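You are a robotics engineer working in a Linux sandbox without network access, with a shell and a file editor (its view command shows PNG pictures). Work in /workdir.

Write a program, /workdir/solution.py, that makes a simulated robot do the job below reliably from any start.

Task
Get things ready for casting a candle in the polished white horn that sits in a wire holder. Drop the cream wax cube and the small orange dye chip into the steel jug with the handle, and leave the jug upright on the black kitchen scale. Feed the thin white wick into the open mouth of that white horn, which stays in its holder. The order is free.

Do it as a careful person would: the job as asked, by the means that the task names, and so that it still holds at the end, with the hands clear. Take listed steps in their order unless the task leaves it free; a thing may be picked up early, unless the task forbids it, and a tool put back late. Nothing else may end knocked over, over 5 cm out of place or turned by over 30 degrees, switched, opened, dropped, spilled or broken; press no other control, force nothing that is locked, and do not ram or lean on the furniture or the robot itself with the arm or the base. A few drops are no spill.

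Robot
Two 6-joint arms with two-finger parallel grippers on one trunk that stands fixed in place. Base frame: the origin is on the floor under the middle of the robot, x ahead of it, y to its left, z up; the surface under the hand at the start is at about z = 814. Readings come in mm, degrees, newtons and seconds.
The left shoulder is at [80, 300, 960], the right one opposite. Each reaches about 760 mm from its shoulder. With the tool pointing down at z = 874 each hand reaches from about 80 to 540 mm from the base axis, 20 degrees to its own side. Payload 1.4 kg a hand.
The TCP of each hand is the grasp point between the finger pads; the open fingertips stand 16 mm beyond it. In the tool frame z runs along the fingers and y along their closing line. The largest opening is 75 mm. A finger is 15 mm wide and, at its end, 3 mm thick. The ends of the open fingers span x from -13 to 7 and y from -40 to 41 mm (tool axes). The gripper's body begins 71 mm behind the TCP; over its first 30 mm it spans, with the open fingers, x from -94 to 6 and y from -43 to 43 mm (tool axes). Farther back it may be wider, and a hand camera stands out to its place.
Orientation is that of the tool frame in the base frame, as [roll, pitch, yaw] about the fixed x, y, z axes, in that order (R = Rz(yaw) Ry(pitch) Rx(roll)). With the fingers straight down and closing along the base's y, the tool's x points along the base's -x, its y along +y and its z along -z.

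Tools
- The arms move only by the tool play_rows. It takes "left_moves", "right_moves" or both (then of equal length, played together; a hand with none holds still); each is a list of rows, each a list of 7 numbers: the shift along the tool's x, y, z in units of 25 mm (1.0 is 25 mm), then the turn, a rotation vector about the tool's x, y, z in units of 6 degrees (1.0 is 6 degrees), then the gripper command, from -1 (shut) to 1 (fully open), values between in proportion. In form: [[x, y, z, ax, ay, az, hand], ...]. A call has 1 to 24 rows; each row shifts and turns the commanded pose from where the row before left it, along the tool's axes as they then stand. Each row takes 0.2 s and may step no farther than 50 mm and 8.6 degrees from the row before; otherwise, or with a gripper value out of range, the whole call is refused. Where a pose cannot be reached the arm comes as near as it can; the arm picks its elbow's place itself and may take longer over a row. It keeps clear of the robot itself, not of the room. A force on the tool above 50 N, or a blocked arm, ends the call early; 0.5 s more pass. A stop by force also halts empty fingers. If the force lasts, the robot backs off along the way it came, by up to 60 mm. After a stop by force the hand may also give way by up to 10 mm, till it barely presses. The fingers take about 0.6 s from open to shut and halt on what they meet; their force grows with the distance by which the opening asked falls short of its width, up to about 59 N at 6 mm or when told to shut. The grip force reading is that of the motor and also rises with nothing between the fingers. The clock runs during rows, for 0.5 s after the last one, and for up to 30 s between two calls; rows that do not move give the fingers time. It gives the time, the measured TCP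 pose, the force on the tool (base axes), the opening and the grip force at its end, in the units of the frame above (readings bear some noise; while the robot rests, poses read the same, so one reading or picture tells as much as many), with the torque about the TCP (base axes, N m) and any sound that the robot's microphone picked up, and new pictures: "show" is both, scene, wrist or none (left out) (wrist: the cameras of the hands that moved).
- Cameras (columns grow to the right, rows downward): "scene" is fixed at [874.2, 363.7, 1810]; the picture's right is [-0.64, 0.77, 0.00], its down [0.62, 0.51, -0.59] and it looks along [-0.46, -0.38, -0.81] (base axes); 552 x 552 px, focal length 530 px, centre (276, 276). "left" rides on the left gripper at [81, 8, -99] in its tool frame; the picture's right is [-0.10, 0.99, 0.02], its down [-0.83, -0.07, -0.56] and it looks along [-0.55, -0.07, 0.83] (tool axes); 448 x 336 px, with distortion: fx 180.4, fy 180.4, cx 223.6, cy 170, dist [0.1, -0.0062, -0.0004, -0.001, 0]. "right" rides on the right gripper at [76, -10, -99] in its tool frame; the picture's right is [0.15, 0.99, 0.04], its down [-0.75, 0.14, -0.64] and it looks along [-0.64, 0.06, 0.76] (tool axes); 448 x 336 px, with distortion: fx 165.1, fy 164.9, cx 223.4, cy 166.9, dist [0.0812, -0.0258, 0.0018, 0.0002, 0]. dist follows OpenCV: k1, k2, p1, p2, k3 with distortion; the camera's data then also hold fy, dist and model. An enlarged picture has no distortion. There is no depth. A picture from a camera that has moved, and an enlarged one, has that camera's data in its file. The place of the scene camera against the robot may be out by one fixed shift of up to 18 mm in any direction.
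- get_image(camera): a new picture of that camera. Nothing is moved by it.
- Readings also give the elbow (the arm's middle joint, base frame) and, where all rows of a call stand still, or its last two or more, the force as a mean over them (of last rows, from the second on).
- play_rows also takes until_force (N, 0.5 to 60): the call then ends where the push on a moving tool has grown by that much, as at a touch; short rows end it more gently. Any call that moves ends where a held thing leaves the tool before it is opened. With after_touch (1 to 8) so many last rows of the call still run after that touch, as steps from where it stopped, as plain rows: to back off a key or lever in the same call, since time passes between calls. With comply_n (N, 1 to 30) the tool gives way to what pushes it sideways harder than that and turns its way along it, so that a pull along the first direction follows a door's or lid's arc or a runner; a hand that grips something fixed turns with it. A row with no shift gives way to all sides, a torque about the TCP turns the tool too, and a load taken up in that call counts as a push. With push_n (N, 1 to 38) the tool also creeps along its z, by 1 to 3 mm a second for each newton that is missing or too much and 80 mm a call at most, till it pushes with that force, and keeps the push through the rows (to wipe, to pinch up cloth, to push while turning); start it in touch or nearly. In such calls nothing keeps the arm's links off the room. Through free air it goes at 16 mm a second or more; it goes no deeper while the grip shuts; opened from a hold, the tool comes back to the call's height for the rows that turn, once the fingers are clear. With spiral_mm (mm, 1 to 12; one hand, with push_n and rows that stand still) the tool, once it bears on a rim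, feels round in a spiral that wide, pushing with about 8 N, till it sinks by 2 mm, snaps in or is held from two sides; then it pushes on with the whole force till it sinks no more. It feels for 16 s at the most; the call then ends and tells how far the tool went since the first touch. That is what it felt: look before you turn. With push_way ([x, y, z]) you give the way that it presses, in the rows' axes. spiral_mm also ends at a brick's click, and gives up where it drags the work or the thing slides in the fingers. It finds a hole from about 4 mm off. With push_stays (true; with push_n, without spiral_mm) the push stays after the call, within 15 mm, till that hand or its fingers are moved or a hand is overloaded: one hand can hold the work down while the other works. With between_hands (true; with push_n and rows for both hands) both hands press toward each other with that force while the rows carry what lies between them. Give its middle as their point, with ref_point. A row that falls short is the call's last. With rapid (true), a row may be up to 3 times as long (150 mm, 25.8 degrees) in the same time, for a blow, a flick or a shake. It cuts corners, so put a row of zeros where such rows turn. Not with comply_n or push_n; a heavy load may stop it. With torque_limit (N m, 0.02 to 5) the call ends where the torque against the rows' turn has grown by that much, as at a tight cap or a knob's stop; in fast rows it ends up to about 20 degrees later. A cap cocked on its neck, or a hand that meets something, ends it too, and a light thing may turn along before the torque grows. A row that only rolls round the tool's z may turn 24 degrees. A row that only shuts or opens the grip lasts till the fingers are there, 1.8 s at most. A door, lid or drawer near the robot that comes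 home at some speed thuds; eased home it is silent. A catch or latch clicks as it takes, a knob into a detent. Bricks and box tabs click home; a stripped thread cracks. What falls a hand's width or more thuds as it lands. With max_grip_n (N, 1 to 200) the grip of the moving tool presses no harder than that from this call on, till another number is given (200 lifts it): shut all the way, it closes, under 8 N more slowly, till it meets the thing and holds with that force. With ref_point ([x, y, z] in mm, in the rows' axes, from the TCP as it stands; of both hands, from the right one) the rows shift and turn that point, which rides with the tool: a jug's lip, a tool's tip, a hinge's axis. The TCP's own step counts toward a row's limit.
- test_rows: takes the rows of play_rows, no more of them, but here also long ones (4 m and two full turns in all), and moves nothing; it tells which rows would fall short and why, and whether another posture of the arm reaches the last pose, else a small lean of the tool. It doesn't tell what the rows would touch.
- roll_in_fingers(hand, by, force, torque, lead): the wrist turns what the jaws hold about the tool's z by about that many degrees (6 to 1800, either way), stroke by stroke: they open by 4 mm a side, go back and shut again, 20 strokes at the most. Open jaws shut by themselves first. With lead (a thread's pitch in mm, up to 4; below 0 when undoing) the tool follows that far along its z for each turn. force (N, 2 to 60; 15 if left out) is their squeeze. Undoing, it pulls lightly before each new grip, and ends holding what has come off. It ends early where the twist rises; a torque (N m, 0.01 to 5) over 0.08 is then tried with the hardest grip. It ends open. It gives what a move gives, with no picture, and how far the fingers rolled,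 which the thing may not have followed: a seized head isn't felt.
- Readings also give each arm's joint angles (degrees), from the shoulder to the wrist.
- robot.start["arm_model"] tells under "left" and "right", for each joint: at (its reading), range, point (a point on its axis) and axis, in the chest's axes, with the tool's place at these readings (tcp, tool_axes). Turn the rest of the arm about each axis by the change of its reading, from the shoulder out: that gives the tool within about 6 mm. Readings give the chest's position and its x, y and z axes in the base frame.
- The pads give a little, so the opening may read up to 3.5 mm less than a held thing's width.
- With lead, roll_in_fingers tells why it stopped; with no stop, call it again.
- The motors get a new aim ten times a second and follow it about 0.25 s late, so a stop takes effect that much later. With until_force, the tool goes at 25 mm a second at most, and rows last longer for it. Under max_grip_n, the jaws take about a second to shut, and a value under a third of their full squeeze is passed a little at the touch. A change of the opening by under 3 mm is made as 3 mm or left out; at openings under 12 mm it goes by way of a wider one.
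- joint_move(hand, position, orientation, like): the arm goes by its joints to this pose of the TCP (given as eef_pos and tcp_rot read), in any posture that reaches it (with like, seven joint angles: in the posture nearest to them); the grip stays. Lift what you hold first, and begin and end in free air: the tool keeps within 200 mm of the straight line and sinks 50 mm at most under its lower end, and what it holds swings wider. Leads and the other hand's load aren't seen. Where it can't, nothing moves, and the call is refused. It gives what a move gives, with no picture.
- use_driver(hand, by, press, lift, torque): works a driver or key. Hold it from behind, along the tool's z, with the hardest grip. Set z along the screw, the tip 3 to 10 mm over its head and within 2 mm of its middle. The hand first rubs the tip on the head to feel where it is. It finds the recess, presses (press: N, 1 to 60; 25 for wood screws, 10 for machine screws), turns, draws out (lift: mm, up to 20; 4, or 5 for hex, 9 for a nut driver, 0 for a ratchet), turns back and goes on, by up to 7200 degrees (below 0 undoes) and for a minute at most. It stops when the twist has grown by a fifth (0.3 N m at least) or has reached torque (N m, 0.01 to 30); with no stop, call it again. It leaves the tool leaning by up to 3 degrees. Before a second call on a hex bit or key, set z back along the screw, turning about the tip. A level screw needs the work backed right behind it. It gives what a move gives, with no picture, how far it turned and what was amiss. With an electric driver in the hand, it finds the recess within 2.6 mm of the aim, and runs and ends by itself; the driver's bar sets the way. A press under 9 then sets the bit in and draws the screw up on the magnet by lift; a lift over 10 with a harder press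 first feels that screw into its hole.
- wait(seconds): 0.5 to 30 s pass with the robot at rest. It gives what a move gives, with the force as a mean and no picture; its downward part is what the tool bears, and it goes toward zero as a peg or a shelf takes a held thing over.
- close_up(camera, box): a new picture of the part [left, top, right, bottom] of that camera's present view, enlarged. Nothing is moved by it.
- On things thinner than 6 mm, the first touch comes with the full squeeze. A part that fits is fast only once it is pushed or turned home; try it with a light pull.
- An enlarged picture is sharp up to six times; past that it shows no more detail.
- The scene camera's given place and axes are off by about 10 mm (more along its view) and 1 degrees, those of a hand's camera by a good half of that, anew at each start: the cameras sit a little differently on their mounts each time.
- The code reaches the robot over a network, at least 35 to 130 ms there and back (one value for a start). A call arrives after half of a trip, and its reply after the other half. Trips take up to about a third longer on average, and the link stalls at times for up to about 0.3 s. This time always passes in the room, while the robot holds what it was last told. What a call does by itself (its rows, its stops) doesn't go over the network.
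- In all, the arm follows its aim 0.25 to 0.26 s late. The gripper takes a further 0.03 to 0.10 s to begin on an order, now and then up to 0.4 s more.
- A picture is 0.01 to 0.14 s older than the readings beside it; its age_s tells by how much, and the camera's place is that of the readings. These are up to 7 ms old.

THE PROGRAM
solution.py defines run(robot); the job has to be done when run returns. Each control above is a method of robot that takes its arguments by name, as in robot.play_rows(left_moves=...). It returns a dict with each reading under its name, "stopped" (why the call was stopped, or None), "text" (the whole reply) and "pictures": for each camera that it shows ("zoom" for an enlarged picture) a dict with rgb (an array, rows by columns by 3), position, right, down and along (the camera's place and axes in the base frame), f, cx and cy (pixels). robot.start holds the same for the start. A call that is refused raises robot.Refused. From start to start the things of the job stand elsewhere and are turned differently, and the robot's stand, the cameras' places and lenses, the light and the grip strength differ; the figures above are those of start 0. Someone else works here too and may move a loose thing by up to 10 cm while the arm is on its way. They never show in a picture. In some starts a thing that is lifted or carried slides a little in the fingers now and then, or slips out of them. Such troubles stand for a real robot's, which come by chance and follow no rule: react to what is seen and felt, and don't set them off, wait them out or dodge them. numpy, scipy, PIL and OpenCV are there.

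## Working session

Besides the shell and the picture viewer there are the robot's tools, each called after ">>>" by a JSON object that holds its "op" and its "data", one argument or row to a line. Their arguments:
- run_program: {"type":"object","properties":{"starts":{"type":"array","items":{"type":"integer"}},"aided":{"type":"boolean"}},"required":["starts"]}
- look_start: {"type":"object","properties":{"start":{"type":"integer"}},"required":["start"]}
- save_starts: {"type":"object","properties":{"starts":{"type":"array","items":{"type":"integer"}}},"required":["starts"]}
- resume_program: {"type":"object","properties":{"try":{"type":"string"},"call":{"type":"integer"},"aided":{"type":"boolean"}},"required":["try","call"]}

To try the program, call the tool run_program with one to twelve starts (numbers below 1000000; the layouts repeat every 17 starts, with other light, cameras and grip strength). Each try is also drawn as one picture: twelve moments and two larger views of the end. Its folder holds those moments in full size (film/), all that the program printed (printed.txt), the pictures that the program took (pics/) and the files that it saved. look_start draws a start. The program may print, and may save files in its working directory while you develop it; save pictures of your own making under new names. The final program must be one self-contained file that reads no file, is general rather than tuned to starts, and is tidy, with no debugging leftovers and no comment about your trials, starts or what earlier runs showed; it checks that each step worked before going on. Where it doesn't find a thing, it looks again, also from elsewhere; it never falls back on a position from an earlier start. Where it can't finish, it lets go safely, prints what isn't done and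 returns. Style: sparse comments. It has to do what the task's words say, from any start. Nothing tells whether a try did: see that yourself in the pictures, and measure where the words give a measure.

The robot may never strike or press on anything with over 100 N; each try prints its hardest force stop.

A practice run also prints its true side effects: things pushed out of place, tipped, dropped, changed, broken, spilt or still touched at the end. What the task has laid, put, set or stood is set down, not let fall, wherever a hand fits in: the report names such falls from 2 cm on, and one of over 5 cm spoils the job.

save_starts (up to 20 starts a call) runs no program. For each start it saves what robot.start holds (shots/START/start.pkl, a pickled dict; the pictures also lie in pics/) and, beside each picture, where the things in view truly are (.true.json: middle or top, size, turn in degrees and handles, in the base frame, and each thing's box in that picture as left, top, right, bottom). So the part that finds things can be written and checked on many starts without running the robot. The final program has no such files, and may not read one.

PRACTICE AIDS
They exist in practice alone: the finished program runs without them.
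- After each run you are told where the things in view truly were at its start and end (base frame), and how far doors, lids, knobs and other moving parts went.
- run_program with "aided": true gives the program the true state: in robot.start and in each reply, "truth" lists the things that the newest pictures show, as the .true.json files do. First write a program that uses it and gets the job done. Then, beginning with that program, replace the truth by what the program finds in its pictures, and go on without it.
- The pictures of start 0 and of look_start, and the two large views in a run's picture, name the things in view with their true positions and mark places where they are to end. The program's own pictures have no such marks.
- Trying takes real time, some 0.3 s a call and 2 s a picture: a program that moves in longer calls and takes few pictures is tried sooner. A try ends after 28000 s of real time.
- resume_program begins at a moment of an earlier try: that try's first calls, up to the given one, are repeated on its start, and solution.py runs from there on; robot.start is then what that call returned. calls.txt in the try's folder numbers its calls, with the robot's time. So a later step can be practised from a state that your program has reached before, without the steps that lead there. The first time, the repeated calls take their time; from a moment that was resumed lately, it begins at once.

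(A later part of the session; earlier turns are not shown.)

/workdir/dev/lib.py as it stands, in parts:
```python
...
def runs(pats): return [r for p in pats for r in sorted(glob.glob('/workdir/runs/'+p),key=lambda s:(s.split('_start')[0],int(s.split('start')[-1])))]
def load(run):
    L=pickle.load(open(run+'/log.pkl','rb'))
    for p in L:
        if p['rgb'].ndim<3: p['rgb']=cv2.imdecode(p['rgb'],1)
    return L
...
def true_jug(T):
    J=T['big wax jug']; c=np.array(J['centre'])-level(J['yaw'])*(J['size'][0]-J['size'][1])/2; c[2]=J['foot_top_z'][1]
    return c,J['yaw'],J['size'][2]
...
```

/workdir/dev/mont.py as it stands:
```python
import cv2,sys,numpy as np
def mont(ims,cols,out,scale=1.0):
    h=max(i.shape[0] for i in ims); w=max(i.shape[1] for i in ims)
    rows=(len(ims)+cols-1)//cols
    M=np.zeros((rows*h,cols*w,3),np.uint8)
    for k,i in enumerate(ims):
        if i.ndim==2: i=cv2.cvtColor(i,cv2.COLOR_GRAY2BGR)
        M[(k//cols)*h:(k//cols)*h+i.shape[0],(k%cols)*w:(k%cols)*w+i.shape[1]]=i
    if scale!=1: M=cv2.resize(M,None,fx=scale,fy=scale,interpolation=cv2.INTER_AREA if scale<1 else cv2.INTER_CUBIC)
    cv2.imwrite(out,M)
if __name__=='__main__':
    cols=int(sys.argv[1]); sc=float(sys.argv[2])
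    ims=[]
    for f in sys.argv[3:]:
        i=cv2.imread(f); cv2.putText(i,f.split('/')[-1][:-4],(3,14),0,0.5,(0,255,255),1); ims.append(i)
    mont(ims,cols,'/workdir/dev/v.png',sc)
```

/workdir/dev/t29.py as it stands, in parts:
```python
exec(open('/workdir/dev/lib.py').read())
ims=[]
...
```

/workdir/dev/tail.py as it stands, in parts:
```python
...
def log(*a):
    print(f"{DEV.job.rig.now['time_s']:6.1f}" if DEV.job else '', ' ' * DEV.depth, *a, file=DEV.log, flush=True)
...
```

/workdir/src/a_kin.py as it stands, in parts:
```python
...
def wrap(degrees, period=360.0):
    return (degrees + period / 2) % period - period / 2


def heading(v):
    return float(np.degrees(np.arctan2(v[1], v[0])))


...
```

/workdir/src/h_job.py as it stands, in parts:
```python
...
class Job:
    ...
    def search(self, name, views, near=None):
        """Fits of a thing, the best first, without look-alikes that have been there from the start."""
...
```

>>> {"op": "run_program", "data": {
  "starts": [51,54,55,56,57,60,63,67],
  "aided": true
}}

```text
start 51: the program ran to its end; ended at 598 s after 479 calls; force stops 0; side effects: none; picture: runs/014_start51/film.png
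truly, at the start (base frame, mm): wax cube middle [528.0, -94.0, 827.0], turned 95.0 degrees; big wax jug middle [381.0, 222.0, 877.0], turned 32.0 degrees; dye chip middle [354.0, 27.0, 819.0], turned -167.0 degrees; kitchen scale pan top [498.0, -264.0, 832.0], turned -66.0 degrees; tabbed wick middle [586.0, -122.0, 866.0], turned -102.0 degrees; polished horn middle [755.0, -25.0, 953.0], turned -14.0 degrees; kitchen scale tare button middle [429.0, -352.0, 833.0], slid to -0.0 (shut 0.0, open 2.0); kitchen scale middle [482.0, -271.0, 823.0], turned -66.0 degrees; dye tray middle [527.0, 173.0, 818.0], turned -126.0 degrees; stirring stick middle [565.0, 486.0, 817.0], turned -68.0 degrees; slotted wick bar middle [623.0, -326.0, 817.0], turned -87.0 degrees; slotted wick bar middle [613.0, -207.0, 817.0], turned -82.0 degrees; lighter button middle [661.0, -301.0, 837.0], slid to -0.0 (shut 0.0, open 6.0); lighter safety slide middle [663.0, -274.0, 836.0], slid to -0.0 (shut 0.0, open 6.0); long lighter middle [661.0, -316.0, 824.0], turned -93.0 degrees; wax tray middle [723.0, 156.0, 823.0], turned -91.0 degrees
truly, at the end (base frame, mm): big wax jug middle [534.0, -269.0, 895.0], turned -9.0 degrees; kitchen scale pan top [498.0, -264.0, 832.0], turned -66.0 degrees; tabbed wick middle [586.0, -122.0, 866.0], turned -102.0 degrees; polished horn middle [755.0, -25.0, 953.0], turned -14.0 degrees; kitchen scale tare button middle [429.0, -352.0, 833.0], slid to -0.0 (shut 0.0, open 2.0); kitchen scale middle [482.0, -271.0, 823.0], turned -66.0 degrees; dye tray middle [527.0, 173.0, 818.0], turned -126.0 degrees; stirring stick middle [565.0, 486.0, 817.0], turned -68.0 degrees; cow horn middle [401.0, -665.0, 832.0], turned -99.0 degrees; slotted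 wick bar middle [623.0, -326.0, 817.0], turned -87.0 degrees; lighter button middle [661.0, -301.0, 837.0], slid to -0.0 (shut 0.0, open 6.0); slotted wick bar middle [613.0, -207.0, 817.0], turned -82.0 degrees; lighter safety slide middle [663.0, -274.0, 836.0], slid to -0.0 (shut 0.0, open 6.0); long lighter middle [661.0, -316.0, 824.0], turned -93.0 degrees; dial thermometer middle [614.0, 552.0, 827.0], turned -131.0 degrees
truly, parts that move: kitchen scale tare button slides from 0 (shut) to 2 (open) mm: -0 at the start, -0 to -0 on the way, -0 at the end; lighter button slides from 0 (shut) to 6 (open) mm: -0 at the start, -0 to -0 on the way, -0 at the end; lighter safety slide slides from 0 (shut) to 6 (open) mm: -0 at the start, -0 to -0 on the way, -0 at the end; right hot plate heat dial turns from 210 (shut) to 0 (open) degrees: 210 at the start, 210 to 210 on the way, 210 at the end
Looking again: TEST drop dye chip
Looking again: TEST drop jug
Looking again: the fingers met something by the jug
Looking again: TEST drop wax cube
Looking again: the fingers met something by the jug
Looking again: stopped in row 6 (right hand): the held thing left the tool; the commanded pose is now the measured one
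Done.

start 54: the program did not end by itself; ended at 267 s after 235 calls; force stops 0; side effects: jug big tipped; jug big was dropped, not set down; picture: runs/014_start54/film.png
truly, at the start (base frame, mm): wax cube middle [456.0, 29.0, 822.0], turned 132.0 degrees; big wax jug middle [485.0, 202.0, 872.0], turned 120.0 degrees; dye chip middle [417.0, -78.0, 814.0], turned -69.0 degrees; kitchen scale pan top [441.0, -218.0, 826.0], turned -113.0 degrees; tabbed wick middle [583.0, -91.0, 860.0], turned -112.0 degrees; polished horn middle [780.0, -58.0, 946.0], turned -20.0 degrees; kitchen scale middle [425.0, -211.0, 818.0], turned -113.0 degrees; kitchen scale tare button middle [330.0, -227.0, 827.0], slid to -0.0 (shut 0.0, open 2.0); slotted wick bar middle [562.0, -315.0, 812.0], turned -116.0 degrees; funnel middle [484.0, -492.0, 869.0], turned 111.0 degrees; slotted wick bar middle [591.0, -189.0, 812.0], turned -94.0 degrees; lighter button middle [626.0, -271.0, 832.0], slid to -0.0 (shut 0.0, open 6.0); dye tray middle [611.0, 232.0, 813.0], turned -62.0 degrees; lighter safety slide middle [629.0, -245.0, 831.0], slid to -0.0 (shut 0.0, open 6.0); long lighter middle [624.0, -286.0, 819.0], turned -96.0 degrees; cow horn middle [297.0, -593.0, 827.0], turned -110.0 degrees
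truly, at the end (base frame, mm): big wax jug middle [526.0, 90.0, 849.0], turned 141.0 degrees; kitchen scale pan top [441.0, -218.0, 826.0], turned -113.0 degrees; tabbed wick middle [583.0, -91.0, 860.0], turned -112.0 degrees; polished horn middle [780.0, -58.0, 946.0], turned -20.0 degrees; kitchen scale tare button middle [330.0, -227.0, 827.0], slid to -0.0 (shut 0.0, open 2.0); funnel middle [484.0, -492.0, 869.0], turned 111.0 degrees; kitchen scale middle [425.0, -211.0, 818.0], turned -113.0 degrees; cow horn middle [297.0, -593.0, 827.0], turned -110.0 degrees; slotted wick bar middle [562.0, -315.0, 812.0], turned -116.0 degrees; lighter button middle [626.0, -271.0, 832.0], slid to -0.0 (shut 0.0, open 6.0); dye tray middle [611.0, 232.0, 813.0], turned -62.0 degrees; slotted wick bar middle [591.0, -189.0, 812.0], turned -94.0 degrees; long lighter middle [624.0, -286.0, 819.0], turned -96.0 degrees; stirring stick middle [609.0, 551.0, 812.0], turned -118.0 degrees
truly, parts that move: kitchen scale tare button slides from 0 (shut) to 2 (open) mm: -0 at the start, -0 to -0 on the way, -0 at the end; lighter button slides from 0 (shut) to 6 (open) mm: -0 at the start, -0 to -0 on the way, -0 at the end; lighter safety slide slides from 0 (shut) to 6 (open) mm: -0 at the start, -0 to -0 on the way, -0 at the end
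Looking again: TEST drop dye chip
Looking again: TEST drop wax cube
Looking again: TEST drop jug

start 55: the program ran to its end; ended at 493 s after 408 calls; force stops 0; side effects: jug big tipped; picture: runs/014_start55/film.png
truly, at the start (base frame, mm): wax cube middle [316.0, 60.0, 804.0], turned -157.0 degrees; big wax jug middle [411.0, 139.0, 853.0], turned 112.0 degrees; dye chip middle [387.0, -34.0, 796.0], turned -10.0 degrees; kitchen scale pan top [452.0, -161.0, 808.0], turned -65.0 degrees; tabbed wick middle [573.0, -42.0, 841.0], turned -98.0 degrees; polished horn middle [727.0, 61.0, 926.0], turned 12.0 degrees; kitchen scale tare button middle [386.0, -248.0, 809.0], slid to -0.0 (shut 0.0, open 2.0); kitchen scale middle [437.0, -168.0, 800.0], turned -65.0 degrees; dye tray middle [530.0, 208.0, 795.0], turned -108.0 degrees; funnel middle [551.0, -451.0, 849.0], turned -80.0 degrees; slotted wick bar middle [594.0, -259.0, 794.0], turned -71.0 degrees; cow horn middle [395.0, -560.0, 809.0], turned -98.0 degrees; lighter button middle [635.0, -174.0, 814.0], slid to -0.0 (shut 0.0, open 6.0); slotted wick bar middle [589.0, -111.0, 794.0], turned -81.0 degrees; lighter safety slide middle [632.0, -148.0, 812.0], slid to -0.0 (shut 0.0, open 6.0); long lighter middle [637.0, -188.0, 801.0], turned -84.0 degrees
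truly, at the end (base frame, mm): big wax jug middle [440.0, -64.0, 853.0], turned 9.0 degrees; kitchen scale pan top [452.0, -161.0, 808.0], turned -65.0 degrees; tabbed wick middle [573.0, -42.0, 841.0], turned -98.0 degrees; polished horn middle [727.0, 61.0, 926.0], turned 12.0 degrees; kitchen scale tare button middle [386.0, -248.0, 809.0], slid to -0.0 (shut 0.0, open 2.0); cow horn middle [395.0, -560.0, 809.0], turned -98.0 degrees; funnel middle [551.0, -451.0, 849.0], turned -80.0 degrees; kitchen scale middle [437.0, -168.0, 800.0], turned -65.0 degrees; dye tray middle [530.0, 208.0, 795.0], turned -108.0 degrees; slotted wick bar middle [594.0, -259.0, 794.0], turned -71.0 degrees; stirring stick middle [467.0, 599.0, 794.0], turned -55.0 degrees; lighter button middle [635.0, -174.0, 814.0], slid to -0.0 (shut 0.0, open 6.0); lighter safety slide middle [632.0, -148.0, 812.0], slid to -0.0 (shut 0.0, open 6.0); slotted wick bar middle [589.0, -111.0, 794.0], turned -81.0 degrees; long lighter middle [637.0, -188.0, 801.0], turned -84.0 degrees
truly, parts that move: kitchen scale tare button slides from 0 (shut) to 2 (open) mm: -0 at the start, -0 to -0 on the way, -0 at the end; lighter button slides from 0 (shut) to 6 (open) mm: -0 at the start, -0 to -0 on the way, -0 at the end; lighter safety slide slides from 0 (shut) to 6 (open) mm: -0 at the start, -0 to -0 on the way, -0 at the end
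Looking again: TEST drop wax cube
Looking again: TEST drop dye chip
Looking again: stopped in row 8 (right hand): the held thing left the tool; the commanded pose is now the measured one
Looking again: stopped in row 3 (right hand): the held thing left the tool; the commanded pose is now the measured one
Not done: the jug is not on the scale

start 56: the program did not end by itself; ended at 290 s after 270 calls; force stops 0; side effects: jug big tipped; picture: runs/014_start56/film.png
truly, at the start (base frame, mm): wax cube middle [407.0, 34.0, 790.0], turned -170.0 degrees; big wax jug middle [357.0, 267.0, 839.0], turned -151.0 degrees; dye chip middle [443.0, 209.0, 782.0], turned -175.0 degrees; kitchen scale pan top [483.0, -78.0, 794.0], turned -84.0 degrees; tabbed wick middle [584.0, 18.0, 827.0], turned -82.0 degrees; polished horn middle [742.0, 103.0, 911.0], turned 22.0 degrees; dye tray middle [523.0, 279.0, 781.0], turned -25.0 degrees; cow horn middle [423.0, -505.0, 795.0], turned -97.0 degrees; kitchen scale tare button middle [393.0, -138.0, 795.0], slid to -0.0 (shut 0.0, open 2.0); wax tray middle [693.0, 331.0, 786.0], turned -83.0 degrees; slotted wick bar middle [583.0, -225.0, 780.0], turned -114.0 degrees; funnel middle [401.0, 501.0, 835.0], turned -108.0 degrees; kitchen scale middle [467.0, -80.0, 786.0], turned -84.0 degrees; stirring stick middle [521.0, 595.0, 780.0], turned -86.0 degrees; oak horn stand middle [738.0, 101.0, 868.0], turned 22.0 degrees; lighter button middle [658.0, -117.0, 800.0], slid to -0.0 (shut 0.0, open 6.0)
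truly, at the end (base frame, mm): big wax jug middle [352.0, 152.0, 831.0], turned -121.0 degrees; dye chip middle [440.0, 209.0, 782.0], turned 179.0 degrees; kitchen scale pan top [483.0, -78.0, 794.0], turned -84.0 degrees; tabbed wick middle [584.0, 18.0, 827.0], turned -82.0 degrees; polished horn middle [742.0, 103.0, 911.0], turned 22.0 degrees; funnel middle [401.0, 501.0, 835.0], turned -108.0 degrees; cow horn middle [423.0, -505.0, 795.0], turned -97.0 degrees; dye tray middle [523.0, 279.0, 781.0], turned -25.0 degrees; kitchen scale tare button middle [393.0, -138.0, 795.0], slid to -0.0 (shut 0.0, open 2.0); slotted wick bar middle [583.0, -225.0, 780.0], turned -114.0 degrees; kitchen scale middle [467.0, -80.0, 786.0], turned -84.0 degrees
truly, parts that move: kitchen scale tare button slides from 0 (shut) to 2 (open) mm: -0 at the start, -0 to -0 on the way, -0 at the end; lighter button slides from 0 (shut) to 6 (open) mm: -0 at the start, -0 to -0 on the way, -0 at the end; lighter safety slide slides from 0 (shut) to 6 (open) mm: -0 at the start, -0 to -0 on the way, -0 at the end
Looking again: TEST drop wax cube
Looking again: TEST drop dye chip
Looking again: TEST drop jug

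start 57: the program ran to its end; ended at 395 s after 340 calls; force stops 0; side effects: none; picture: runs/014_start57/film.png
truly, at the start (base frame, mm): wax cube middle [327.0, 52.0, 832.0], turned -39.0 degrees; big wax jug middle [389.0, 206.0, 883.0], turned -8.0 degrees; dye chip middle [548.0, 71.0, 824.0], turned 115.0 degrees; kitchen scale pan top [438.0, -173.0, 837.0], turned -99.0 degrees; tabbed wick middle [586.0, -28.0, 871.0], turned -104.0 degrees; polished horn middle [734.0, 56.0, 959.0], turned -9.0 degrees; dye tray middle [534.0, 254.0, 823.0], turned -63.0 degrees; linseed oil bottle middle [439.0, 387.0, 890.0], turned -172.0 degrees; kitchen scale tare button middle [331.0, -209.0, 838.0], slid to -0.0 (shut 0.0, open 2.0); kitchen scale middle [421.0, -170.0, 828.0], turned -99.0 degrees; funnel middle [506.0, -413.0, 879.0], turned -63.0 degrees; slotted wick bar middle [559.0, -274.0, 822.0], turned -140.0 degrees; wax tray middle [691.0, 329.0, 828.0], turned -65.0 degrees; cow horn middle [362.0, -574.0, 837.0], turned -101.0 degrees; lighter button middle [633.0, -186.0, 842.0], slid to -0.0 (shut 0.0, open 6.0); slotted wick bar middle [590.0, -119.0, 822.0], turned -84.0 degrees
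truly, at the end (base frame, mm): big wax jug middle [463.0, -173.0, 900.0], turned 3.0 degrees; kitchen scale pan top [438.0, -173.0, 837.0], turned -99.0 degrees; tabbed wick middle [586.0, -28.0, 871.0], turned -104.0 degrees; polished horn middle [734.0, 56.0, 959.0], turned -9.0 degrees; oil bottle cap middle [439.0, 387.0, 957.0], turned -172.0 degrees; linseed oil bottle middle [439.0, 387.0, 890.0], turned -172.0 degrees; funnel middle [506.0, -413.0, 879.0], turned -63.0 degrees; kitchen scale tare button middle [331.0, -209.0, 838.0], slid to -0.0 (shut 0.0, open 2.0); cow horn middle [362.0, -574.0, 837.0], turned -101.0 degrees; kitchen scale middle [421.0, -170.0, 828.0], turned -99.0 degrees; dye tray middle [534.0, 254.0, 823.0], turned -63.0 degrees; slotted wick bar middle [559.0, -274.0, 822.0], turned -140.0 degrees; stirring stick middle [516.0, 577.0, 822.0], turned -87.0 degrees; lighter button middle [633.0, -186.0, 842.0], slid to -0.0 (shut 0.0, open 6.0); lighter safety slide middle [632.0, -159.0, 841.0], slid to -0.0 (shut 0.0, open 6.0); slotted wick bar middle [590.0, -119.0, 822.0], turned -84.0 degrees
truly, parts that move: kitchen scale tare button slides from 0 (shut) to 2 (open) mm: -0 at the start, -0 to -0 on the way, -0 at the end; lighter button slides from 0 (shut) to 6 (open) mm: -0 at the start, -0 to -0 on the way, -0 at the end; lighter safety slide slides from 0 (shut) to 6 (open) mm: -0 at the start, -0 to -0 on the way, -0 at the end
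Looking again: TEST drop wax cube
Looking again: TEST drop dye chip
Looking again: TEST drop jug
Not done: the dye chip is not in the jug

start 60: the program ran to its end; ended at 347 s after 292 calls; force stops 0; side effects: none; picture: runs/014_start60/film.png
truly, at the start (base frame, mm): wax cube middle [529.0, -270.0, 798.0], turned -150.0 degrees; big wax jug middle [653.0, -99.0, 847.0], turned 60.0 degrees; dye chip middle [534.0, -218.0, 791.0], turned 137.0 degrees; kitchen scale pan top [452.0, -434.0, 803.0], turned -112.0 degrees; tabbed wick middle [607.0, -405.0, 836.0], turned -130.0 degrees; polished horn middle [793.0, -470.0, 920.0], turned -22.0 degrees; kitchen scale middle [437.0, -428.0, 795.0], turned -112.0 degrees; kitchen scale tare button middle [344.0, -445.0, 804.0], slid to -0.0 (shut 0.0, open 2.0); slotted wick bar middle [581.0, -472.0, 789.0], turned -127.0 degrees; oil bottle cap middle [682.0, -315.0, 919.0], turned -168.0 degrees; linseed oil bottle middle [682.0, -315.0, 855.0], turned -168.0 degrees; slotted wick bar middle [507.0, -561.0, 789.0], turned -132.0 degrees; lighter safety slide middle [585.0, -528.0, 807.0], slid to -0.0 (shut 0.0, open 6.0); long lighter middle [559.0, -559.0, 796.0], turned -130.0 degrees; lighter button middle [568.0, -548.0, 809.0], slid to -0.0 (shut 0.0, open 6.0); candle snuffer middle [626.0, -582.0, 803.0], turned -137.0 degrees
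truly, at the end (base frame, mm): wax cube middle [474.0, -448.0, 819.0], turned -137.0 degrees; big wax jug middle [476.0, -424.0, 864.0], turned 25.0 degrees; tabbed wick middle [607.0, -405.0, 836.0], turned -130.0 degrees; polished horn middle [793.0, -470.0, 920.0], turned -22.0 degrees; kitchen scale tare button middle [344.0, -445.0, 804.0], slid to -0.0 (shut 0.0, open 2.0); kitchen scale middle [437.0, -428.0, 795.0], turned -112.0 degrees; oil bottle cap middle [682.0, -315.0, 919.0], turned -168.0 degrees; slotted wick bar middle [581.0, -472.0, 789.0], turned -127.0 degrees; slotted wick bar middle [507.0, -561.0, 789.0], turned -132.0 degrees; lighter button middle [568.0, -548.0, 809.0], slid to -0.0 (shut 0.0, open 6.0); lighter safety slide middle [585.0, -528.0, 807.0], slid to -0.0 (shut 0.0, open 6.0); linseed oil bottle middle [682.0, -315.0, 855.0], turned -168.0 degrees; long lighter middle [559.0, -559.0, 796.0], turned -130.0 degrees; cow horn middle [125.0, -646.0, 804.0], turned -143.0 degrees
truly, parts that move: kitchen scale tare button slides from 0 (shut) to 2 (open) mm: -0 at the start, -0 to -0 on the way, -0 at the end; lighter safety slide slides from 0 (shut) to 6 (open) mm: -0 at the start, -0 to -0 on the way, -0 at the end; lighter button slides from 0 (shut) to 6 (open) mm: -0 at the start, -0 to -0 on the way, -0 at the end
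Looking again: TEST drop dye chip
Looking again: TEST drop wax cube
Looking again: TEST drop jug
Done.

start 63: the program ran to its end; ended at 400 s after 348 calls; force stops 0; side effects: none; picture: runs/014_start63/film.png
truly, at the start (base frame, mm): wax cube middle [396.0, 38.0, 820.0], turned 107.0 degrees; big wax jug middle [524.0, 146.0, 870.0], turned 99.0 degrees; dye chip middle [586.0, -41.0, 812.0], turned -60.0 degrees; kitchen scale pan top [514.0, -200.0, 825.0], turned -90.0 degrees; tabbed wick middle [619.0, -94.0, 859.0], turned -82.0 degrees; polished horn middle [796.0, -5.0, 945.0], turned -9.0 degrees; kitchen scale tare button middle [415.0, -253.0, 826.0], slid to -0.0 (shut 0.0, open 2.0); kitchen scale middle [496.0, -200.0, 816.0], turned -90.0 degrees; funnel middle [471.0, -430.0, 867.0], turned -109.0 degrees; slotted wick bar middle [611.0, -323.0, 810.0], turned 78.0 degrees; cow horn middle [354.0, -589.0, 825.0], turned -108.0 degrees; dye tray middle [638.0, 231.0, 811.0], turned -73.0 degrees; slotted wick bar middle [631.0, -170.0, 810.0], turned -91.0 degrees; lighter button middle [680.0, -254.0, 830.0], slid to -0.0 (shut 0.0, open 6.0); lighter safety slide middle [686.0, -228.0, 829.0], slid to -0.0 (shut 0.0, open 6.0); long lighter middle [677.0, -268.0, 817.0], turned -103.0 degrees
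truly, at the end (base frame, mm): big wax jug middle [530.0, -184.0, 887.0], turned 30.0 degrees; dye chip middle [546.0, -146.0, 829.0], turned -51.0 degrees; tabbed wick middle [619.0, -94.0, 859.0], turned -82.0 degrees; polished horn middle [796.0, -5.0, 945.0], turned -9.0 degrees; funnel middle [471.0, -430.0, 867.0], turned -109.0 degrees; kitchen scale tare button middle [415.0, -253.0, 826.0], slid to -0.0 (shut 0.0, open 2.0); cow horn middle [354.0, -589.0, 825.0], turned -108.0 degrees; kitchen scale middle [496.0, -200.0, 816.0], turned -90.0 degrees; slotted wick bar middle [611.0, -323.0, 810.0], turned 78.0 degrees; dye tray middle [638.0, 231.0, 811.0], turned -73.0 degrees; lighter button middle [680.0, -254.0, 830.0], slid to -0.0 (shut 0.0, open 6.0); slotted wick bar middle [631.0, -170.0, 810.0], turned -91.0 degrees; lighter safety slide middle [686.0, -228.0, 829.0], slid to -0.0 (shut 0.0, open 6.0)
truly, parts that move: kitchen scale tare button slides from 0 (shut) to 2 (open) mm: -0 at the start, -0 to -0 on the way, -0 at the end; lighter button slides from 0 (shut) to 6 (open) mm: -0 at the start, -0 to -0 on the way, -0 at the end; lighter safety slide slides from 0 (shut) to 6 (open) mm: -0 at the start, -0 to -0 on the way, -0 at the end
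Looking again: TEST drop wax cube
Looking again: TEST drop jug
Looking again: TEST drop dye chip
Not done: the dye chip is not in the jug

start 67: the program ran to its end; ended at 584 s after 530 calls; force stops 0; side effects: none; picture: runs/014_start67/film.png
truly, at the start (base frame, mm): wax cube middle [324.0, -81.0, 812.0], turned -51.0 degrees; big wax jug middle [392.0, 227.0, 861.0], turned -90.0 degrees; dye chip middle [431.0, -62.0, 804.0], turned -126.0 degrees; kitchen scale pan top [417.0, -214.0, 817.0], turned -82.0 degrees; tabbed wick middle [556.0, -86.0, 850.0], turned -78.0 degrees; polished horn middle [707.0, -45.0, 935.0], turned -13.0 degrees; kitchen scale tare button middle [328.0, -278.0, 818.0], slid to -0.0 (shut 0.0, open 2.0); kitchen scale middle [400.0, -216.0, 808.0], turned -82.0 degrees; slotted wick bar middle [543.0, -301.0, 802.0], turned -97.0 degrees; dye tray middle [546.0, 149.0, 803.0], turned -114.0 degrees; lighter button middle [592.0, -240.0, 822.0], slid to -0.0 (shut 0.0, open 6.0); slotted wick bar middle [560.0, -179.0, 802.0], turned -99.0 degrees; lighter safety slide middle [596.0, -215.0, 821.0], slid to -0.0 (shut 0.0, open 6.0); long lighter middle [589.0, -255.0, 809.0], turned -100.0 degrees; linseed oil bottle middle [613.0, 100.0, 869.0], turned 39.0 degrees; oil bottle cap middle [613.0, 100.0, 934.0], turned 39.0 degrees
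truly, at the end (base frame, mm): big wax jug middle [399.0, -237.0, 878.0], turned -104.0 degrees; tabbed wick middle [556.0, -86.0, 850.0], turned -78.0 degrees; polished horn middle [707.0, -45.0, 935.0], turned -13.0 degrees; kitchen scale tare button middle [328.0, -278.0, 818.0], slid to -0.0 (shut 0.0, open 2.0); kitchen scale middle [400.0, -216.0, 808.0], turned -82.0 degrees; cow horn middle [276.0, -593.0, 817.0], turned -108.0 degrees; slotted wick bar middle [543.0, -301.0, 802.0], turned -97.0 degrees; lighter button middle [592.0, -240.0, 822.0], slid to -0.0 (shut 0.0, open 6.0); lighter safety slide middle [596.0, -215.0, 821.0], slid to -0.0 (shut 0.0, open 6.0); oil bottle cap middle [613.0, 100.0, 934.0], turned 39.0 degrees; slotted wick bar middle [560.0, -179.0, 802.0], turned -99.0 degrees; long lighter middle [589.0, -255.0, 809.0], turned -100.0 degrees; dye tray middle [547.0, 148.0, 803.0], turned -113.0 degrees; stirring stick middle [568.0, 532.0, 802.0], turned -96.0 degrees; linseed oil bottle middle [613.0, 100.0, 869.0], turned 39.0 degrees; candle snuffer middle [668.0, -247.0, 817.0], turned -90.0 degrees
truly, parts that move: kitchen scale tare button slides from 0 (shut) to 2 (open) mm: -0 at the start, -0 to -0 on the way, -0 at the end; lighter button slides from 0 (shut) to 6 (open) mm: -0 at the start, -0 to -0 on the way, -0 at the end; lighter safety slide slides from 0 (shut) to 6 (open) mm: -0 at the start, -0 to -0 on the way, -0 at the end
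Looking again: TEST drop wax cube
Looking again: TEST drop dye chip
Looking again: TEST drop jug
Looking again: the jug is no longer where it was
Done.
```

```bash
cd /workdir; for s in 54 56; do echo "--- $s"; tail -22 runs/014_start$s/log.txt | cut -c1-200; tail -3 runs/014_start$s/calls.txt | cut -c1-200; cat runs/014_start$s/printed.txt; ls runs/014_start$s; done; echo --- 55; grep -n "== jug" runs/014_start55/log.txt; awk '/== jug/{f=1} f' runs/014_start55/log.txt | grep -v -E "cands (horn|scale|wick)|travel" | cut -c1-200 | head -60
```

```text
--- 54
 221.1   settle [-1.9  0.2  2.4] F [6.8, 1.1, -4.0] open 6.3
 224.1   settle [-1.3 -1.   1.2] F [1.8, 0.3, -2.8] open 6.3
 224.1   FAULT dropped jug at [ 507.7   -8.5 1003.6]
 228.7  == back call 193 pic 119
 228.7  
 230.8   jaws 30 -> 30.0 0.0 call 195
 237.8    jaws 75 -> 75.0 0.1 call 198
 237.8  == survey call 198 pic 119
 255.0  cands jug 28 [ 470.2 -680.6  939. ] fit 0.24 err [ -73.3 -756.4   24. ] dyaw 163 | [ 582.6 -691.6  950.3] fit 0.17 err [  39.2 -767.5   35.3] dyaw -144
 255.0  refit jug 30 pic 149 [ 467.7 -676.4  941.6] fit 0.19 err [ -75.8 -752.2   26.6] dyaw 165
 255.0  refit jug 30 pic 151 [ 583.9 -693.7  950.5] fit 0.14 err [  40.4 -769.5   35.5] dyaw -126
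 255.0  cands horn 28 [ 703.3  -30.6 1036. ] fit 0.34 err [ 1.3 -0.9 -2. ] | [ 779.8  221.7 1037.6] fit 0.03 err [ 77.8 251.3  -0.4]
 255.0  cands scale 28 [ 423.9 -209.9  826.9] fit 0.71 err [-1.1  1.1  0.9] | [ 465.1 -526.   826.9] fit 0.07 err [  40.1 -315.     0.9]
 255.0  cands wick 28 [582.  -90.8 809.9] fit 0.93 err [-1.   0.2  0.9] | [920.2 209.2 809.9] fit 0.21 err [337.2 300.2   0.9]
 255.0  refit wick 28 pic 151 [921.  210.  809.9] fit 0.27 err [338.  301.    0.9]
 255.0  refit wick 28 pic 151 [668.2 651.8 809.9] fit 0.16 err [ 85.2 742.8   0.9]
 255.0  refit wick 28 pic 151 [647.  626.8 809.9] fit 0.15 err [ 64.  717.8   0.9]
 255.0  cands dye chip 28 [ 707.2 -352.1  814.4] fit 0.13 err [ 180.2 -375.1  -14.6] dyaw 44 size [12.5 10.9  9. ] | [ 698.  -369.8  814.3] fit 0.08 err [ 171.  -392.8  -14.7] dyaw 30 size [11.5 11.4 
 255.0  refit dye chip 28 pic 151 [ 707.  -351.5  814.3] fit 0.12 err [ 180.  -374.5  -14.7] dyaw 45 size [11.8 10.8  8.8]
 255.0  refit dye chip 28 pic 151 [ 698.  -370.1  814.2] fit 0.11 err [ 171.  -393.1  -14.8] dyaw 28 size [11.6 10.5  8.6]
 255.0  refit dye chip 28 pic 151 [ 917.4 -181.4  814.5] fit 0.02 err [ 390.4 -204.4  -14.5] dyaw 37 size [13.2 13.2  9.2]
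 255.0  refit dye chip 28 pic 151 [ 551.9 -180.5  831.7] fit 0.00 err [  24.9 -203.5    2.7] dyaw 35 size [14.  14.1  9.6]
233 267.0 s close_up
234 267.2 s close_up
235 267.3 s close_up
Looking again: TEST drop dye chip
Looking again: TEST drop wax cube
Looking again: TEST drop jug
calls.txt
film
film.png
log.txt
pics
printed.txt
solution.py
--- 56
 226.8  
 229.1   jaws 30 -> 30.1 0.0 call 195
 235.8    jaws 75 -> 74.9 0.1 call 198
 237.8  == survey call 199 pic 120
 255.1  cands jug 28 [783.6 650.  886.1] fit 0.25 err [420.3 479.1 -26.9] dyaw -114 | [794.6 687.5 886.9] fit 0.16 err [431.3 516.7 -26.1] dyaw -3
 255.1  refit jug 31 pic 151 [785.4 647.6 882.3] fit 0.16 err [422.1 476.7 -30.7] dyaw -130
 255.1  refit jug 30 pic 153 [797.4 691.2 884.5] fit 0.16 err [434.1 520.3 -28.5] dyaw 8
 255.1  cands horn 28 [665.9  73.7 997.9] fit 0.40 err [-0.5  1.2 -3.1] | [ 712.9  682.7 1013. ] fit 0.04 err [ 46.5 610.2  12. ]
 255.1  cands scale 28 [464.5 -79.6 795.1] fit 0.72 err [-2.5  0.4  1.1] | [373.5 535.  795.1] fit 0.05 err [-93.5 615.    1.1]
 255.1  cands wick 28 [581.5  16.8 778.1] fit 0.88 err [-2.5 -1.2  2.1] | [812.8 424.2 778.1] fit 0.25 err [228.8 406.2   2.1]
 255.1  refit wick 28 pic 153 [812.8 425.  778.1] fit 0.22 err [228.8 407.    2.1]
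 255.1  refit wick 28 pic 153 [ 820.5 -135.   778.1] fit 0.11 err [ 236.5 -153.     2.1]
 255.1  refit wick 28 pic 153 [795.2 120.8 778.1] fit 0.07 err [211.2 102.8   2.1]
 255.1  cands dye chip 28 [ 711.9 -198.4  782.7] fit 0.06 err [ 271.9 -407.4    0.7] dyaw -10 size [12.8 11.9  9.3] | [438.8 206.6 782.8] fit 0.05 err [-1.2 -2.4  0.8] dyaw 9 size [12.8 13.   9.5]
 255.1  refit dye chip 28 pic 153 [ 711.9 -198.6  782.2] fit 0.07 err [ 271.9 -407.6    0.2] dyaw -9 size [12.8 12.   8.2]
 255.1  refit dye chip 28 pic 153 [ 700.5 -217.3  782.8] fit 0.02 err [ 260.5 -426.3    0.8] dyaw 3 size [12.5 13.8  9.4]
 255.1  refit dye chip 28 pic 153 [913.  -30.2 782.9] fit 0.02 err [ 473.  -239.2    0.9] dyaw -41 size [13.9 14.1  9.6]
 255.1  choose dye chip NONE
 255.1  choose jug NONE
 255.1  == back call 237 pic 153
 255.1  
 255.1  == survey call 237 pic 153
268 290.1 s get_image
269 290.1 s close_up
270 290.2 s get_image
Looking again: TEST drop wax cube
Looking again: TEST drop dye chip
Looking again: TEST drop jug
calls.txt
film
film.png
log.txt
pics
printed.txt
solution.py
--- 55
105: 211.0  == jug call 174 pic 111
163: 330.6  == jug call 264 pic 160
 211.0  == jug call 174 pic 111
 217.2    jaws 75 -> 75.0 0.0 call 176
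 219.1   refit scale slr pic 114 [ 436.8 -167.1  809.2] fit 0.62 err [-0.2  0.9  1.2]
 219.1   choose jug right at [354.7 192.3 907.3] t42 off35 o30 room8 cost9
 226.0   refit jug slr pic 117 [391.8 199.6 914.8] fit 0.50 err [1.2 0.9 0.8] dyaw -3
 226.0   choose jug right at [353.4 192.8 907.2] t42 off35 o30 room8 cost9
 230.4   settle [-0.8  0.6 -1.4] F [3.7, 4.7, 0.9] open 30.2
 230.4   refit jug slr pic 120 [391.6 200.4 915.1] fit 0.45 err [1.  1.7 1.1] dyaw 3
 235.9   settle [-0.5 -2.9 -3.9] F [2.7, 2.6, 1.6] open 30.2
 237.1   jaws 0 -> 5.9 53.6 call 196
 237.1   carry right at [353.4 192.7 955.3] t43 off35 o8 room17 cost3
 240.9   settle [1.2 2.2 2.8] F [4.6, 6.0, -3.0] open 5.9
 240.9   !! call 199 ['stopped in row 8 (right hand): the held thing left the tool; the commanded pose is now the measured one']
 243.4  == back call 199 pic 120
 243.4  
 245.6   jaws 30 -> 30.0 0.1 call 201
 253.5    jaws 75 -> 74.5 0.1 call 204
 253.5  == survey call 204 pic 120
 272.5  cands jug 28 [324.6 155.4 915.7] fit 0.78 err [1.1 1.2 1.7] dyaw -0
 272.5  refit wick 28 pic 148 [796.5  73.  792.2] fit 0.13 err [223.5 115.    2.2]
 272.5  refit wick 28 pic 148 [833.8 100.2 792.2] fit 0.06 err [260.8 142.2   2.2]
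 272.5  refit wick 28 pic 148 [892.5  65.5 792.2] fit 0.08 err [319.5 107.5   2.2]
 272.5  cands wax cube 28 [378.   56.  804.5] fit 0.56 err [ 1.  -1.   0.5] dyaw -12 size [28.3 28.3 24.5] | [ 354.9 -193.   820.6] fit 0.16 err [ -22.1 -250.    16.6] dyaw 30 size [26.4 28.1 22.7]
 272.5  refit wax cube 28 pic 148 [378.   61.7 804.7] fit 0.00 err [1.  4.7 0.7] dyaw 14 size [27.8 28.9 24.9]
 272.5  refit wax cube 28 pic 148 [ 349.9 -194.   820.2] fit 0.23 err [ -27.1 -251.    16.2] dyaw 11 size [26.5 29.  22. ]
 272.5  refit wax cube 28 pic 148 [ 445.4 -541.6  805.5] fit 0.15 err [  68.4 -598.6    1.5] dyaw 5 size [29.6 29.  26.5]
 272.5  refit wax cube 28 pic 148 [ 633.9 -102.5  803.7] fit 0.14 err [ 256.9 -159.5   -0.3] dyaw 44 size [27.3 26.9 23. ]
 272.5  choose wax cube left at [379.1  58.1 818.4] t20 off-53 o52 room26 cost7
 272.5  choose jug right at [286.1 157.8 909.1] t24 off19 o30 room12 cost2
 272.5  choose wax cube right at [378.   53.9 812.1] t8 off42 o52 room19 cost3
 272.5  == wax cube call 237 pic 148
 272.5   choose wax cube left at [379.1  58.1 818.4] t20 off-53 o52 room26 cost7
 296.8   refit wax cube slr pic 151 [376.8  57.2 804.8] fit 0.45 err [-0.2  0.2  0.8] dyaw -7 size [26.2 27.  25.2]
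 296.8   choose wax cube left at [377.1  59.3 812.2] t8 off-61 o55 room19 cost9
 302.9   settle [ 2.7 -2.   2.3] F [-1.9, 1.5, -0.5] open 54.0
 302.9   refit wax cube slr pic 154 [376.8  57.2 804.5] fit 0.30 err [-0.2  0.2  0.5] dyaw -12 size [28.3 28.3 24.5]
 305.3   settle [ 0.8 -0.6  1.3] F [1.6, -1.0, 4.3] open 54.0
 309.9   jaws 0 -> 34.0 15.5 call 249
 314.8   drop left at [321.1 157.3 915. ] t22 off0 o36 room12 cost0
 322.1   refit jug slr pic 157 [325.2 154.5 916.3] fit 0.66 err [1.8 0.2 2.3] dyaw -0
 322.1   drop left at [321.8 156.4 915.7] t22 off0 o36 room12 cost0
 327.3   settle [ 1.9 -1.7  1.7] F [-1.9, -0.9, -3.1] open 33.8
 328.5   jaws 45 -> 44.9 0.0 call 260
 330.6   cands wax cube slr [296.7 252.  803.9] fit 0.11 err [-35.3  98.   -4.1] dyaw 7 size [24.6 26.4 23.3] | [372.  196.6 804.2] fit 0.05 err [40.  42.6 -3.8] dyaw 1 size [27.4 28.2 24. ]
 330.6   refit wax cube 28 pic 160 [299.9 253.9 804.7] fit 0.00 err [-32.1  99.9  -3.3] dyaw -1 size [28.1 28.3 24.9]
 330.6   refit wax cube 28 pic 160 [373.9 197.9 804.5] fit 0.00 err [41.9 43.9 -3.5] dyaw 30 size [28.4 27.9 24.5]
 330.6   refit wax cube 28 pic 160 [304.9 214.8 804.6] fit 0.00 err [-27.1  60.8  -3.4] dyaw 31 size [30.1 28.3 24.8]
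 330.6  choose jug left at [358.6 174.4 908.7] t42 off-42 o30 room8 cost9
 330.6  == jug call 264 pic 160
 335.7    jaws 75 -> 75.0 0.1 call 266
 335.7   refit scale slr pic 163 [ 437.2 -166.9  809.2] fit 0.63 err [0.2 1.1 1.2]
 335.7   choose jug right at [286.7 156.8 909.8] t24 off19 o30 room12 cost2
 341.4   refit jug slr pic 166 [323.8 156.  915.3] fit 0.50 err [0.4 1.7 1.3] dyaw -2
 341.4   choose jug right at [285.2 159.6 908.8] t24 off17 o30 room12 cost2
 344.9   settle [0.6 0.2 1.7] F [4.1, 6.6, 1.7] open 30.0
 344.9   refit jug slr pic 169 [323.9 155.8 915.1] fit 0.42 err [0.4 1.5 1.1] dyaw 1
 349.4   settle [0.1 0.2 0. ] F [-0.6, -2.3, -3.4] open 30.0
 350.7   jaws 0 -> 5.7 53.9 call 282
 350.7   carry right at [285.2 159.4 952.7] t24 off17 o8 room37 cost5
 354.1   settle [ 2.2 -0.4 -1.8] F [-4.4, -7.3, -6.3] open 3.8
```

```bash
cd /workdir && awk '/== jug/{f++} f>1' runs/014_start55/log.txt | grep -v -E "cands (horn|scale|wick)|travel|refit wick" | cut -c1-200 | sed -n 10,30p; grep -h "left the tool" runs/0*/log.txt | wc -l; grep -l "left the tool" runs/0*/log.txt runs/0*/printed.txt
```

```text
 350.7   jaws 0 -> 5.7 53.9 call 282
 350.7   carry right at [285.2 159.4 952.7] t24 off17 o8 room37 cost5
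 354.1   settle [ 2.2 -0.4 -1.8] F [-4.4, -7.3, -6.3] open 3.8
 357.5   settle [ 0.1 -2.1  0.9] F [1.8, 3.8, -3.2] open 3.8
 363.0   settle [ 0.2 -1.7 -4.3] F [1.9, 3.5, 0.4] open 5.0
 363.0   !! call 289 ['stopped in row 3 (right hand): the held thing left the tool; the commanded pose is now the measured one']
 364.6  == back call 289 pic 169
 364.6  
 366.9   jaws 30 -> 30.0 0.1 call 291
 372.9    jaws 75 -> 74.8 0.2 call 294
 372.9  == survey call 294 pic 169
 392.3  cands jug 28 [ 918.8 -143.3  899.9] fit 0.07 err [500.5 -75.8 -26.1] dyaw -23 | [ 568.6 -684.9  940.1] fit 0.06 err [ 150.3 -617.4   14.1] dyaw 1
 392.3  choose jug NONE
 392.3  == back call 330 pic 200
 392.3  
 413.2  == survey call 332 pic 200
 431.3  cands jug 28 [ 902.5 -618.6  896.1] fit 0.20 err [ 484.3 -551.1  -29.9] dyaw -93 | [ 745.8 -687.7  927.8] fit 0.16 err [ 327.6 -620.3    1.8] dyaw 57
 431.3  refit jug 29 pic 229 [ 898.9 -627.7  895.2] fit 0.16 err [ 480.6 -560.2  -30.8] dyaw -104
 431.3  choose jug NONE
 431.3  == back call 369 pic 232
 431.3  
7
runs/005_start6/log.txt
runs/011_start20/log.txt
runs/014_start51/log.txt
runs/014_start55/log.txt
runs/011_start20/printed.txt
runs/014_start51/printed.txt
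runs/014_start55/printed.txt
```

```bash
cd /workdir; cat > dev/t30.py <<'E'
# jug carries: openings, true lift and tilt
exec(open('/workdir/dev/lib.py').read())
import re
for run in runs(sys.argv[1:]):
    txt=open(run+'/log.txt').read(); L=pickle.load(open(run+'/log.pkl','rb')) if os.path.exists(run+'/log.pkl') else []
    for part in re.split(r'== ',txt):
        if not part.startswith('jug') or 'jaws 0' not in part: continue
        a,b=part.split('jaws 0 -> '); hand,at,tilt,off=re.findall(r'choose jug (\w+) at \[(.*?)\] t(\d+) off(\S+)',a)[-1]; w=b.split(); call=int(w[3])
        ops=re.findall(r'settle .* open (\S+)',b); fz=re.findall(r'settle .*, (\S+)\] open',b); end=re.search(r'jaws 30 .* call (\d+)',b); s=''
        P0=[p for p in L if p['call']<call]; P=[p for p in L if end and call<p['call']<int(end[1])]
        if P0:
            c,yaw,h=true_jug(P0[-1]['truth']); at=np.array(at.split(),float); s=f"around {wrap(heading(at-c)-yaw):4.0f} deep {c[2]-at[2]:.0f}"
        if P: J=P[-1]['truth']['big wax jug']; J0=P0[-1]['truth']['big wax jug']; s+=f" lift {np.subtract(J['foot_top_z'],J0['foot_top_z'])}"
        print(run[-11:],hand[0],'t'+tilt,'F',w[1],'open',w[0],' '.join(ops),'|',s,f"fz {np.mean(np.array(fz,float)) if fz else 0:.1f}",'SLIP' if 'left the tool' in b else 'test' if 'FAULT' in b else '')
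E
python dev/t30.py '00[78]*' '01[134]*'
```

```text
/007_start0 r t42 F 58.9 open 6.2 6.1 6.1 6.1 6.1 6.1 | around  -83 deep 4 lift [32. 39.] fz -4.3 
/007_start1 r t36 F 51.1 open 5.4 5.4 5.4 5.4 5.4 5.4 | around   40 deep 6 lift [30. 40.] fz -3.6 
/007_start1 r t18 F 51.0 open 5.4 5.4 5.4 5.4 | around   73 deep 6 lift [13. 22.] fz -3.4 
/007_start3 l t48 F 54.4 open 6.9 5.4 5.4 5.4 5.4 5.4 | around  -64 deep 8 lift [19. 36.] fz -3.3 
/007_start9 r t42 F 53.4 open 6.4 6.4 6.4 6.4 6.4 6.4 | around   75 deep 8 lift [39. 44.] fz -3.3 
/007_start9 r t18 F 53.3 open 5.3 5.3 5.3 5.3 | around   77 deep 7 lift [21. 29.] fz -2.9 
/008_start2 r t42 F 59.8 open 5.6 5.6 5.6 5.6 5.6 5.6 | around  -43 deep 6 fz -3.6 
/008_start4 r t30 F 53.8 open 5.8 5.2 5.2 5.2 5.2 | around   66 deep 7 fz -4.3 
/008_start5 l t30 F 53.5 open 5.2 5.2 5.2 5.2 5.2 5.2 | around   62 deep 5 fz -5.7 
/008_start6 r t42 F 50.5 open 7.0 7.0 6.5 6.5 6.5 6.5 | around  -42 deep 6 fz -4.5 
/008_start7 l t48 F 59.0 open 6.8 6.8 6.8 6.8 6.8 6.8 | around  -64 deep 9 fz -5.0 
/008_start8 l t48 F 52.5 open 7.2 7.2 7.2 7.2 7.2 7.2 7.2 | around  -82 deep 9 fz -4.8 
008_start11 l t42 F 59.5 open 6.3 6.3 6.3 6.3 6.3 6.3 | around  -69 deep 8 fz -5.4 
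008_start12 r t48 F 59.0 open 6.7 6.7 6.7 6.7 6.7 6.7 | around   51 deep 7 fz -3.5 
008_start13 l t48 F 55.5 open 7.0 7.0 7.0 7.0 7.0 7.0 | around  -75 deep 7 fz -5.1 
008_start14 l t36 F 58.1 open 5.2 5.2 5.2 5.2 5.2 5.2 | around  -67 deep 7 fz -6.1 
008_start16 l t48 F 59.2 open 6.3 5.9 5.9 5.9 5.9 5.9 | around  -79 deep 8 fz -5.6 
011_start20 l t48 F 54.1 open 6.6  | around  -69 deep 8 fz 0.0 SLIP
011_start20 l t48 F 54.4 open 6.3  | around  -70 deep 8 fz 0.0 SLIP
011_start20 l t48 F 54.2 open 6.6  | around  -63 deep 8 fz 0.0 SLIP
011_start20 l t48 F 53.6 open 6.6 6.6 6.6 6.6 6.6 6.6 | around  -63 deep 8 lift [36. 42.] fz -6.7 
011_start21 r t30 F 54.1 open 5.6 5.6 5.6 5.6 5.6 | around   70 deep 6 lift [48. 51.] fz -3.9 
011_start22 l t30 F 53.4 open 5.0 5.0 5.0 5.0 5.0 5.0 | around   64 deep 5 lift [42. 46.] fz -6.2 
011_start23 r t42 F 50.9 open 6.4 6.4 6.4 6.4 6.4 6.4 | around  -39 deep 4 lift [42. 42.] fz -3.6 
011_start24 l t42 F 58.9 open 6.4 6.1 6.1 6.1 6.1 | around  -61 deep 8 fz -4.4 
011_start25 l t48 F 52.2 open 7.4 7.4 7.4 7.4 7.4 7.4 7.4 | around  -82 deep 9 lift [35. 37.] fz -4.6 
011_start26 r t42 F 52.6 open 5.9 5.9 5.9 5.9 5.9 5.9 | around   56 deep 9 lift [42. 45.] fz -3.1 
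011_start27 l t48 F 57.8 open 7.3 7.3 7.3 7.3 7.3 7.3 | around   65 deep 7 lift [36. 39.] fz -4.0 
013_start34 r t42 F 59.6 open 5.8 5.8 5.8 5.8 5.3 5.1 | around  -81 deep 3 lift [38. 48.] fz -3.9 
013_start35 r t36 F 50.9 open 6.0 6.0 6.0 6.0 6.0 6.0 | around   28 deep 8 lift [39. 41.] fz -3.6 
013_start36 r t42 F 60.4 open 5.4 5.4 5.4 5.4 5.4 5.4 | around -124 deep 2 lift [44. 49.] fz -2.9 
013_start41 l t48 F 58.8 open 7.1 7.1 7.1 7.1 7.1 7.1 | around  -65 deep 9 lift [37. 39.] fz -4.5 
013_start43 r t42 F 53.5 open 5.7 5.7 5.7 5.7 5.7 5.7 | around   57 deep 8 lift [44. 47.] fz -3.4 
013_start44 l t48 F 56.3 open 6.9 6.9 6.9 6.9 6.9 6.9 | around   62 deep 8 lift [35. 38.] fz -4.1 
013_start45 l t36 F 59.9 open 5.4 5.4 5.4 5.4 5.4 5.4 | around  -68 deep 8 lift [40. 41.] fz -6.6 
013_start46 r t48 F 59.0 open 7.0 7.0 7.0 7.0 7.0 | around   54 deep 9 lift [43. 47.] fz -1.3 
013_start47 r t42 F 55.9 open 5.8 5.1 5.1 5.1 5.1 5.1 | around  135 deep 6 lift [38. 49.] fz -3.0 
013_start48 l t36 F 58.3 open 5.3 5.2 5.2 5.2 5.2 5.2 | around  -72 deep 7 lift [40. 43.] fz -5.9 
013_start49 l t42 F 59.8 open 6.0 5.5 5.5 5.5 5.5 5.5 | around  -67 deep 9 lift [33. 38.] fz -5.6 
013_start50 l t48 F 59.1 open 7.3 7.3 7.3 7.3 7.3 7.3 | around  -84 deep 9 lift [36. 39.] fz -5.6 
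014_start51 r t60 F 59.3 open 9.5  | around  -93 deep 8 fz 0.0 test
014_start51 r t54 F 59.0 open 7.6 7.6 | around  -86 deep 4 fz -6.3 SLIP
014_start51 r t48 F 59.6 open 6.5 6.5 5.7 5.7 5.3 5.3 | around  -89 deep 5 lift [34. 49.] fz -4.6 
014_start54 l t48 F 53.9 open 6.3 6.3 6.3 |  fz -3.4 test
014_start55 r t42 F 53.6 open 5.9 5.9 | around   76 deep 7 fz -3.0 SLIP
014_start55 r t24 F 53.9 open 5.7 3.8 3.8 5.0 | around   73 deep 5 fz -3.0 SLIP
014_start56 l t30 F 52.9 open 5.1 5.1 5.1 |  fz -5.8 test
014_start57 r t42 F 50.8 open 6.2 6.2 6.2 | around  -40 deep 6 fz -4.8 test
014_start57 r t24 F 51.0 open 5.6 5.6 5.4 5.4 5.4 | around  -78 deep 6 lift [37. 40.] fz -3.4 
014_start60 r t42 F 53.7 open 6.5 6.1 6.1 | around   56 deep 9 fz -4.2 test
014_start60 r t19 F 53.4 open 5.4 5.4 5.1 5.1 | around   68 deep 7 lift [45. 47.] fz -3.6 
014_start63 r t48 F 59.0 open 6.0 5.8 5.8 | around   41 deep 7 fz -1.7 test
014_start63 r t30 F 58.7 open 5.7 5.7 5.7 5.7 | around   74 deep 8 lift [39. 41.] fz -4.7 
014_start67 l t48 F 59.1 open 6.5 6.5 6.5 6.5 | around  -79 deep 7 fz -5.5 test
014_start67 r t19 F 59.0 open 4.9 4.9 4.9 4.9 | around   44 deep 19 lift [32. 27.] fz -5.0 
```

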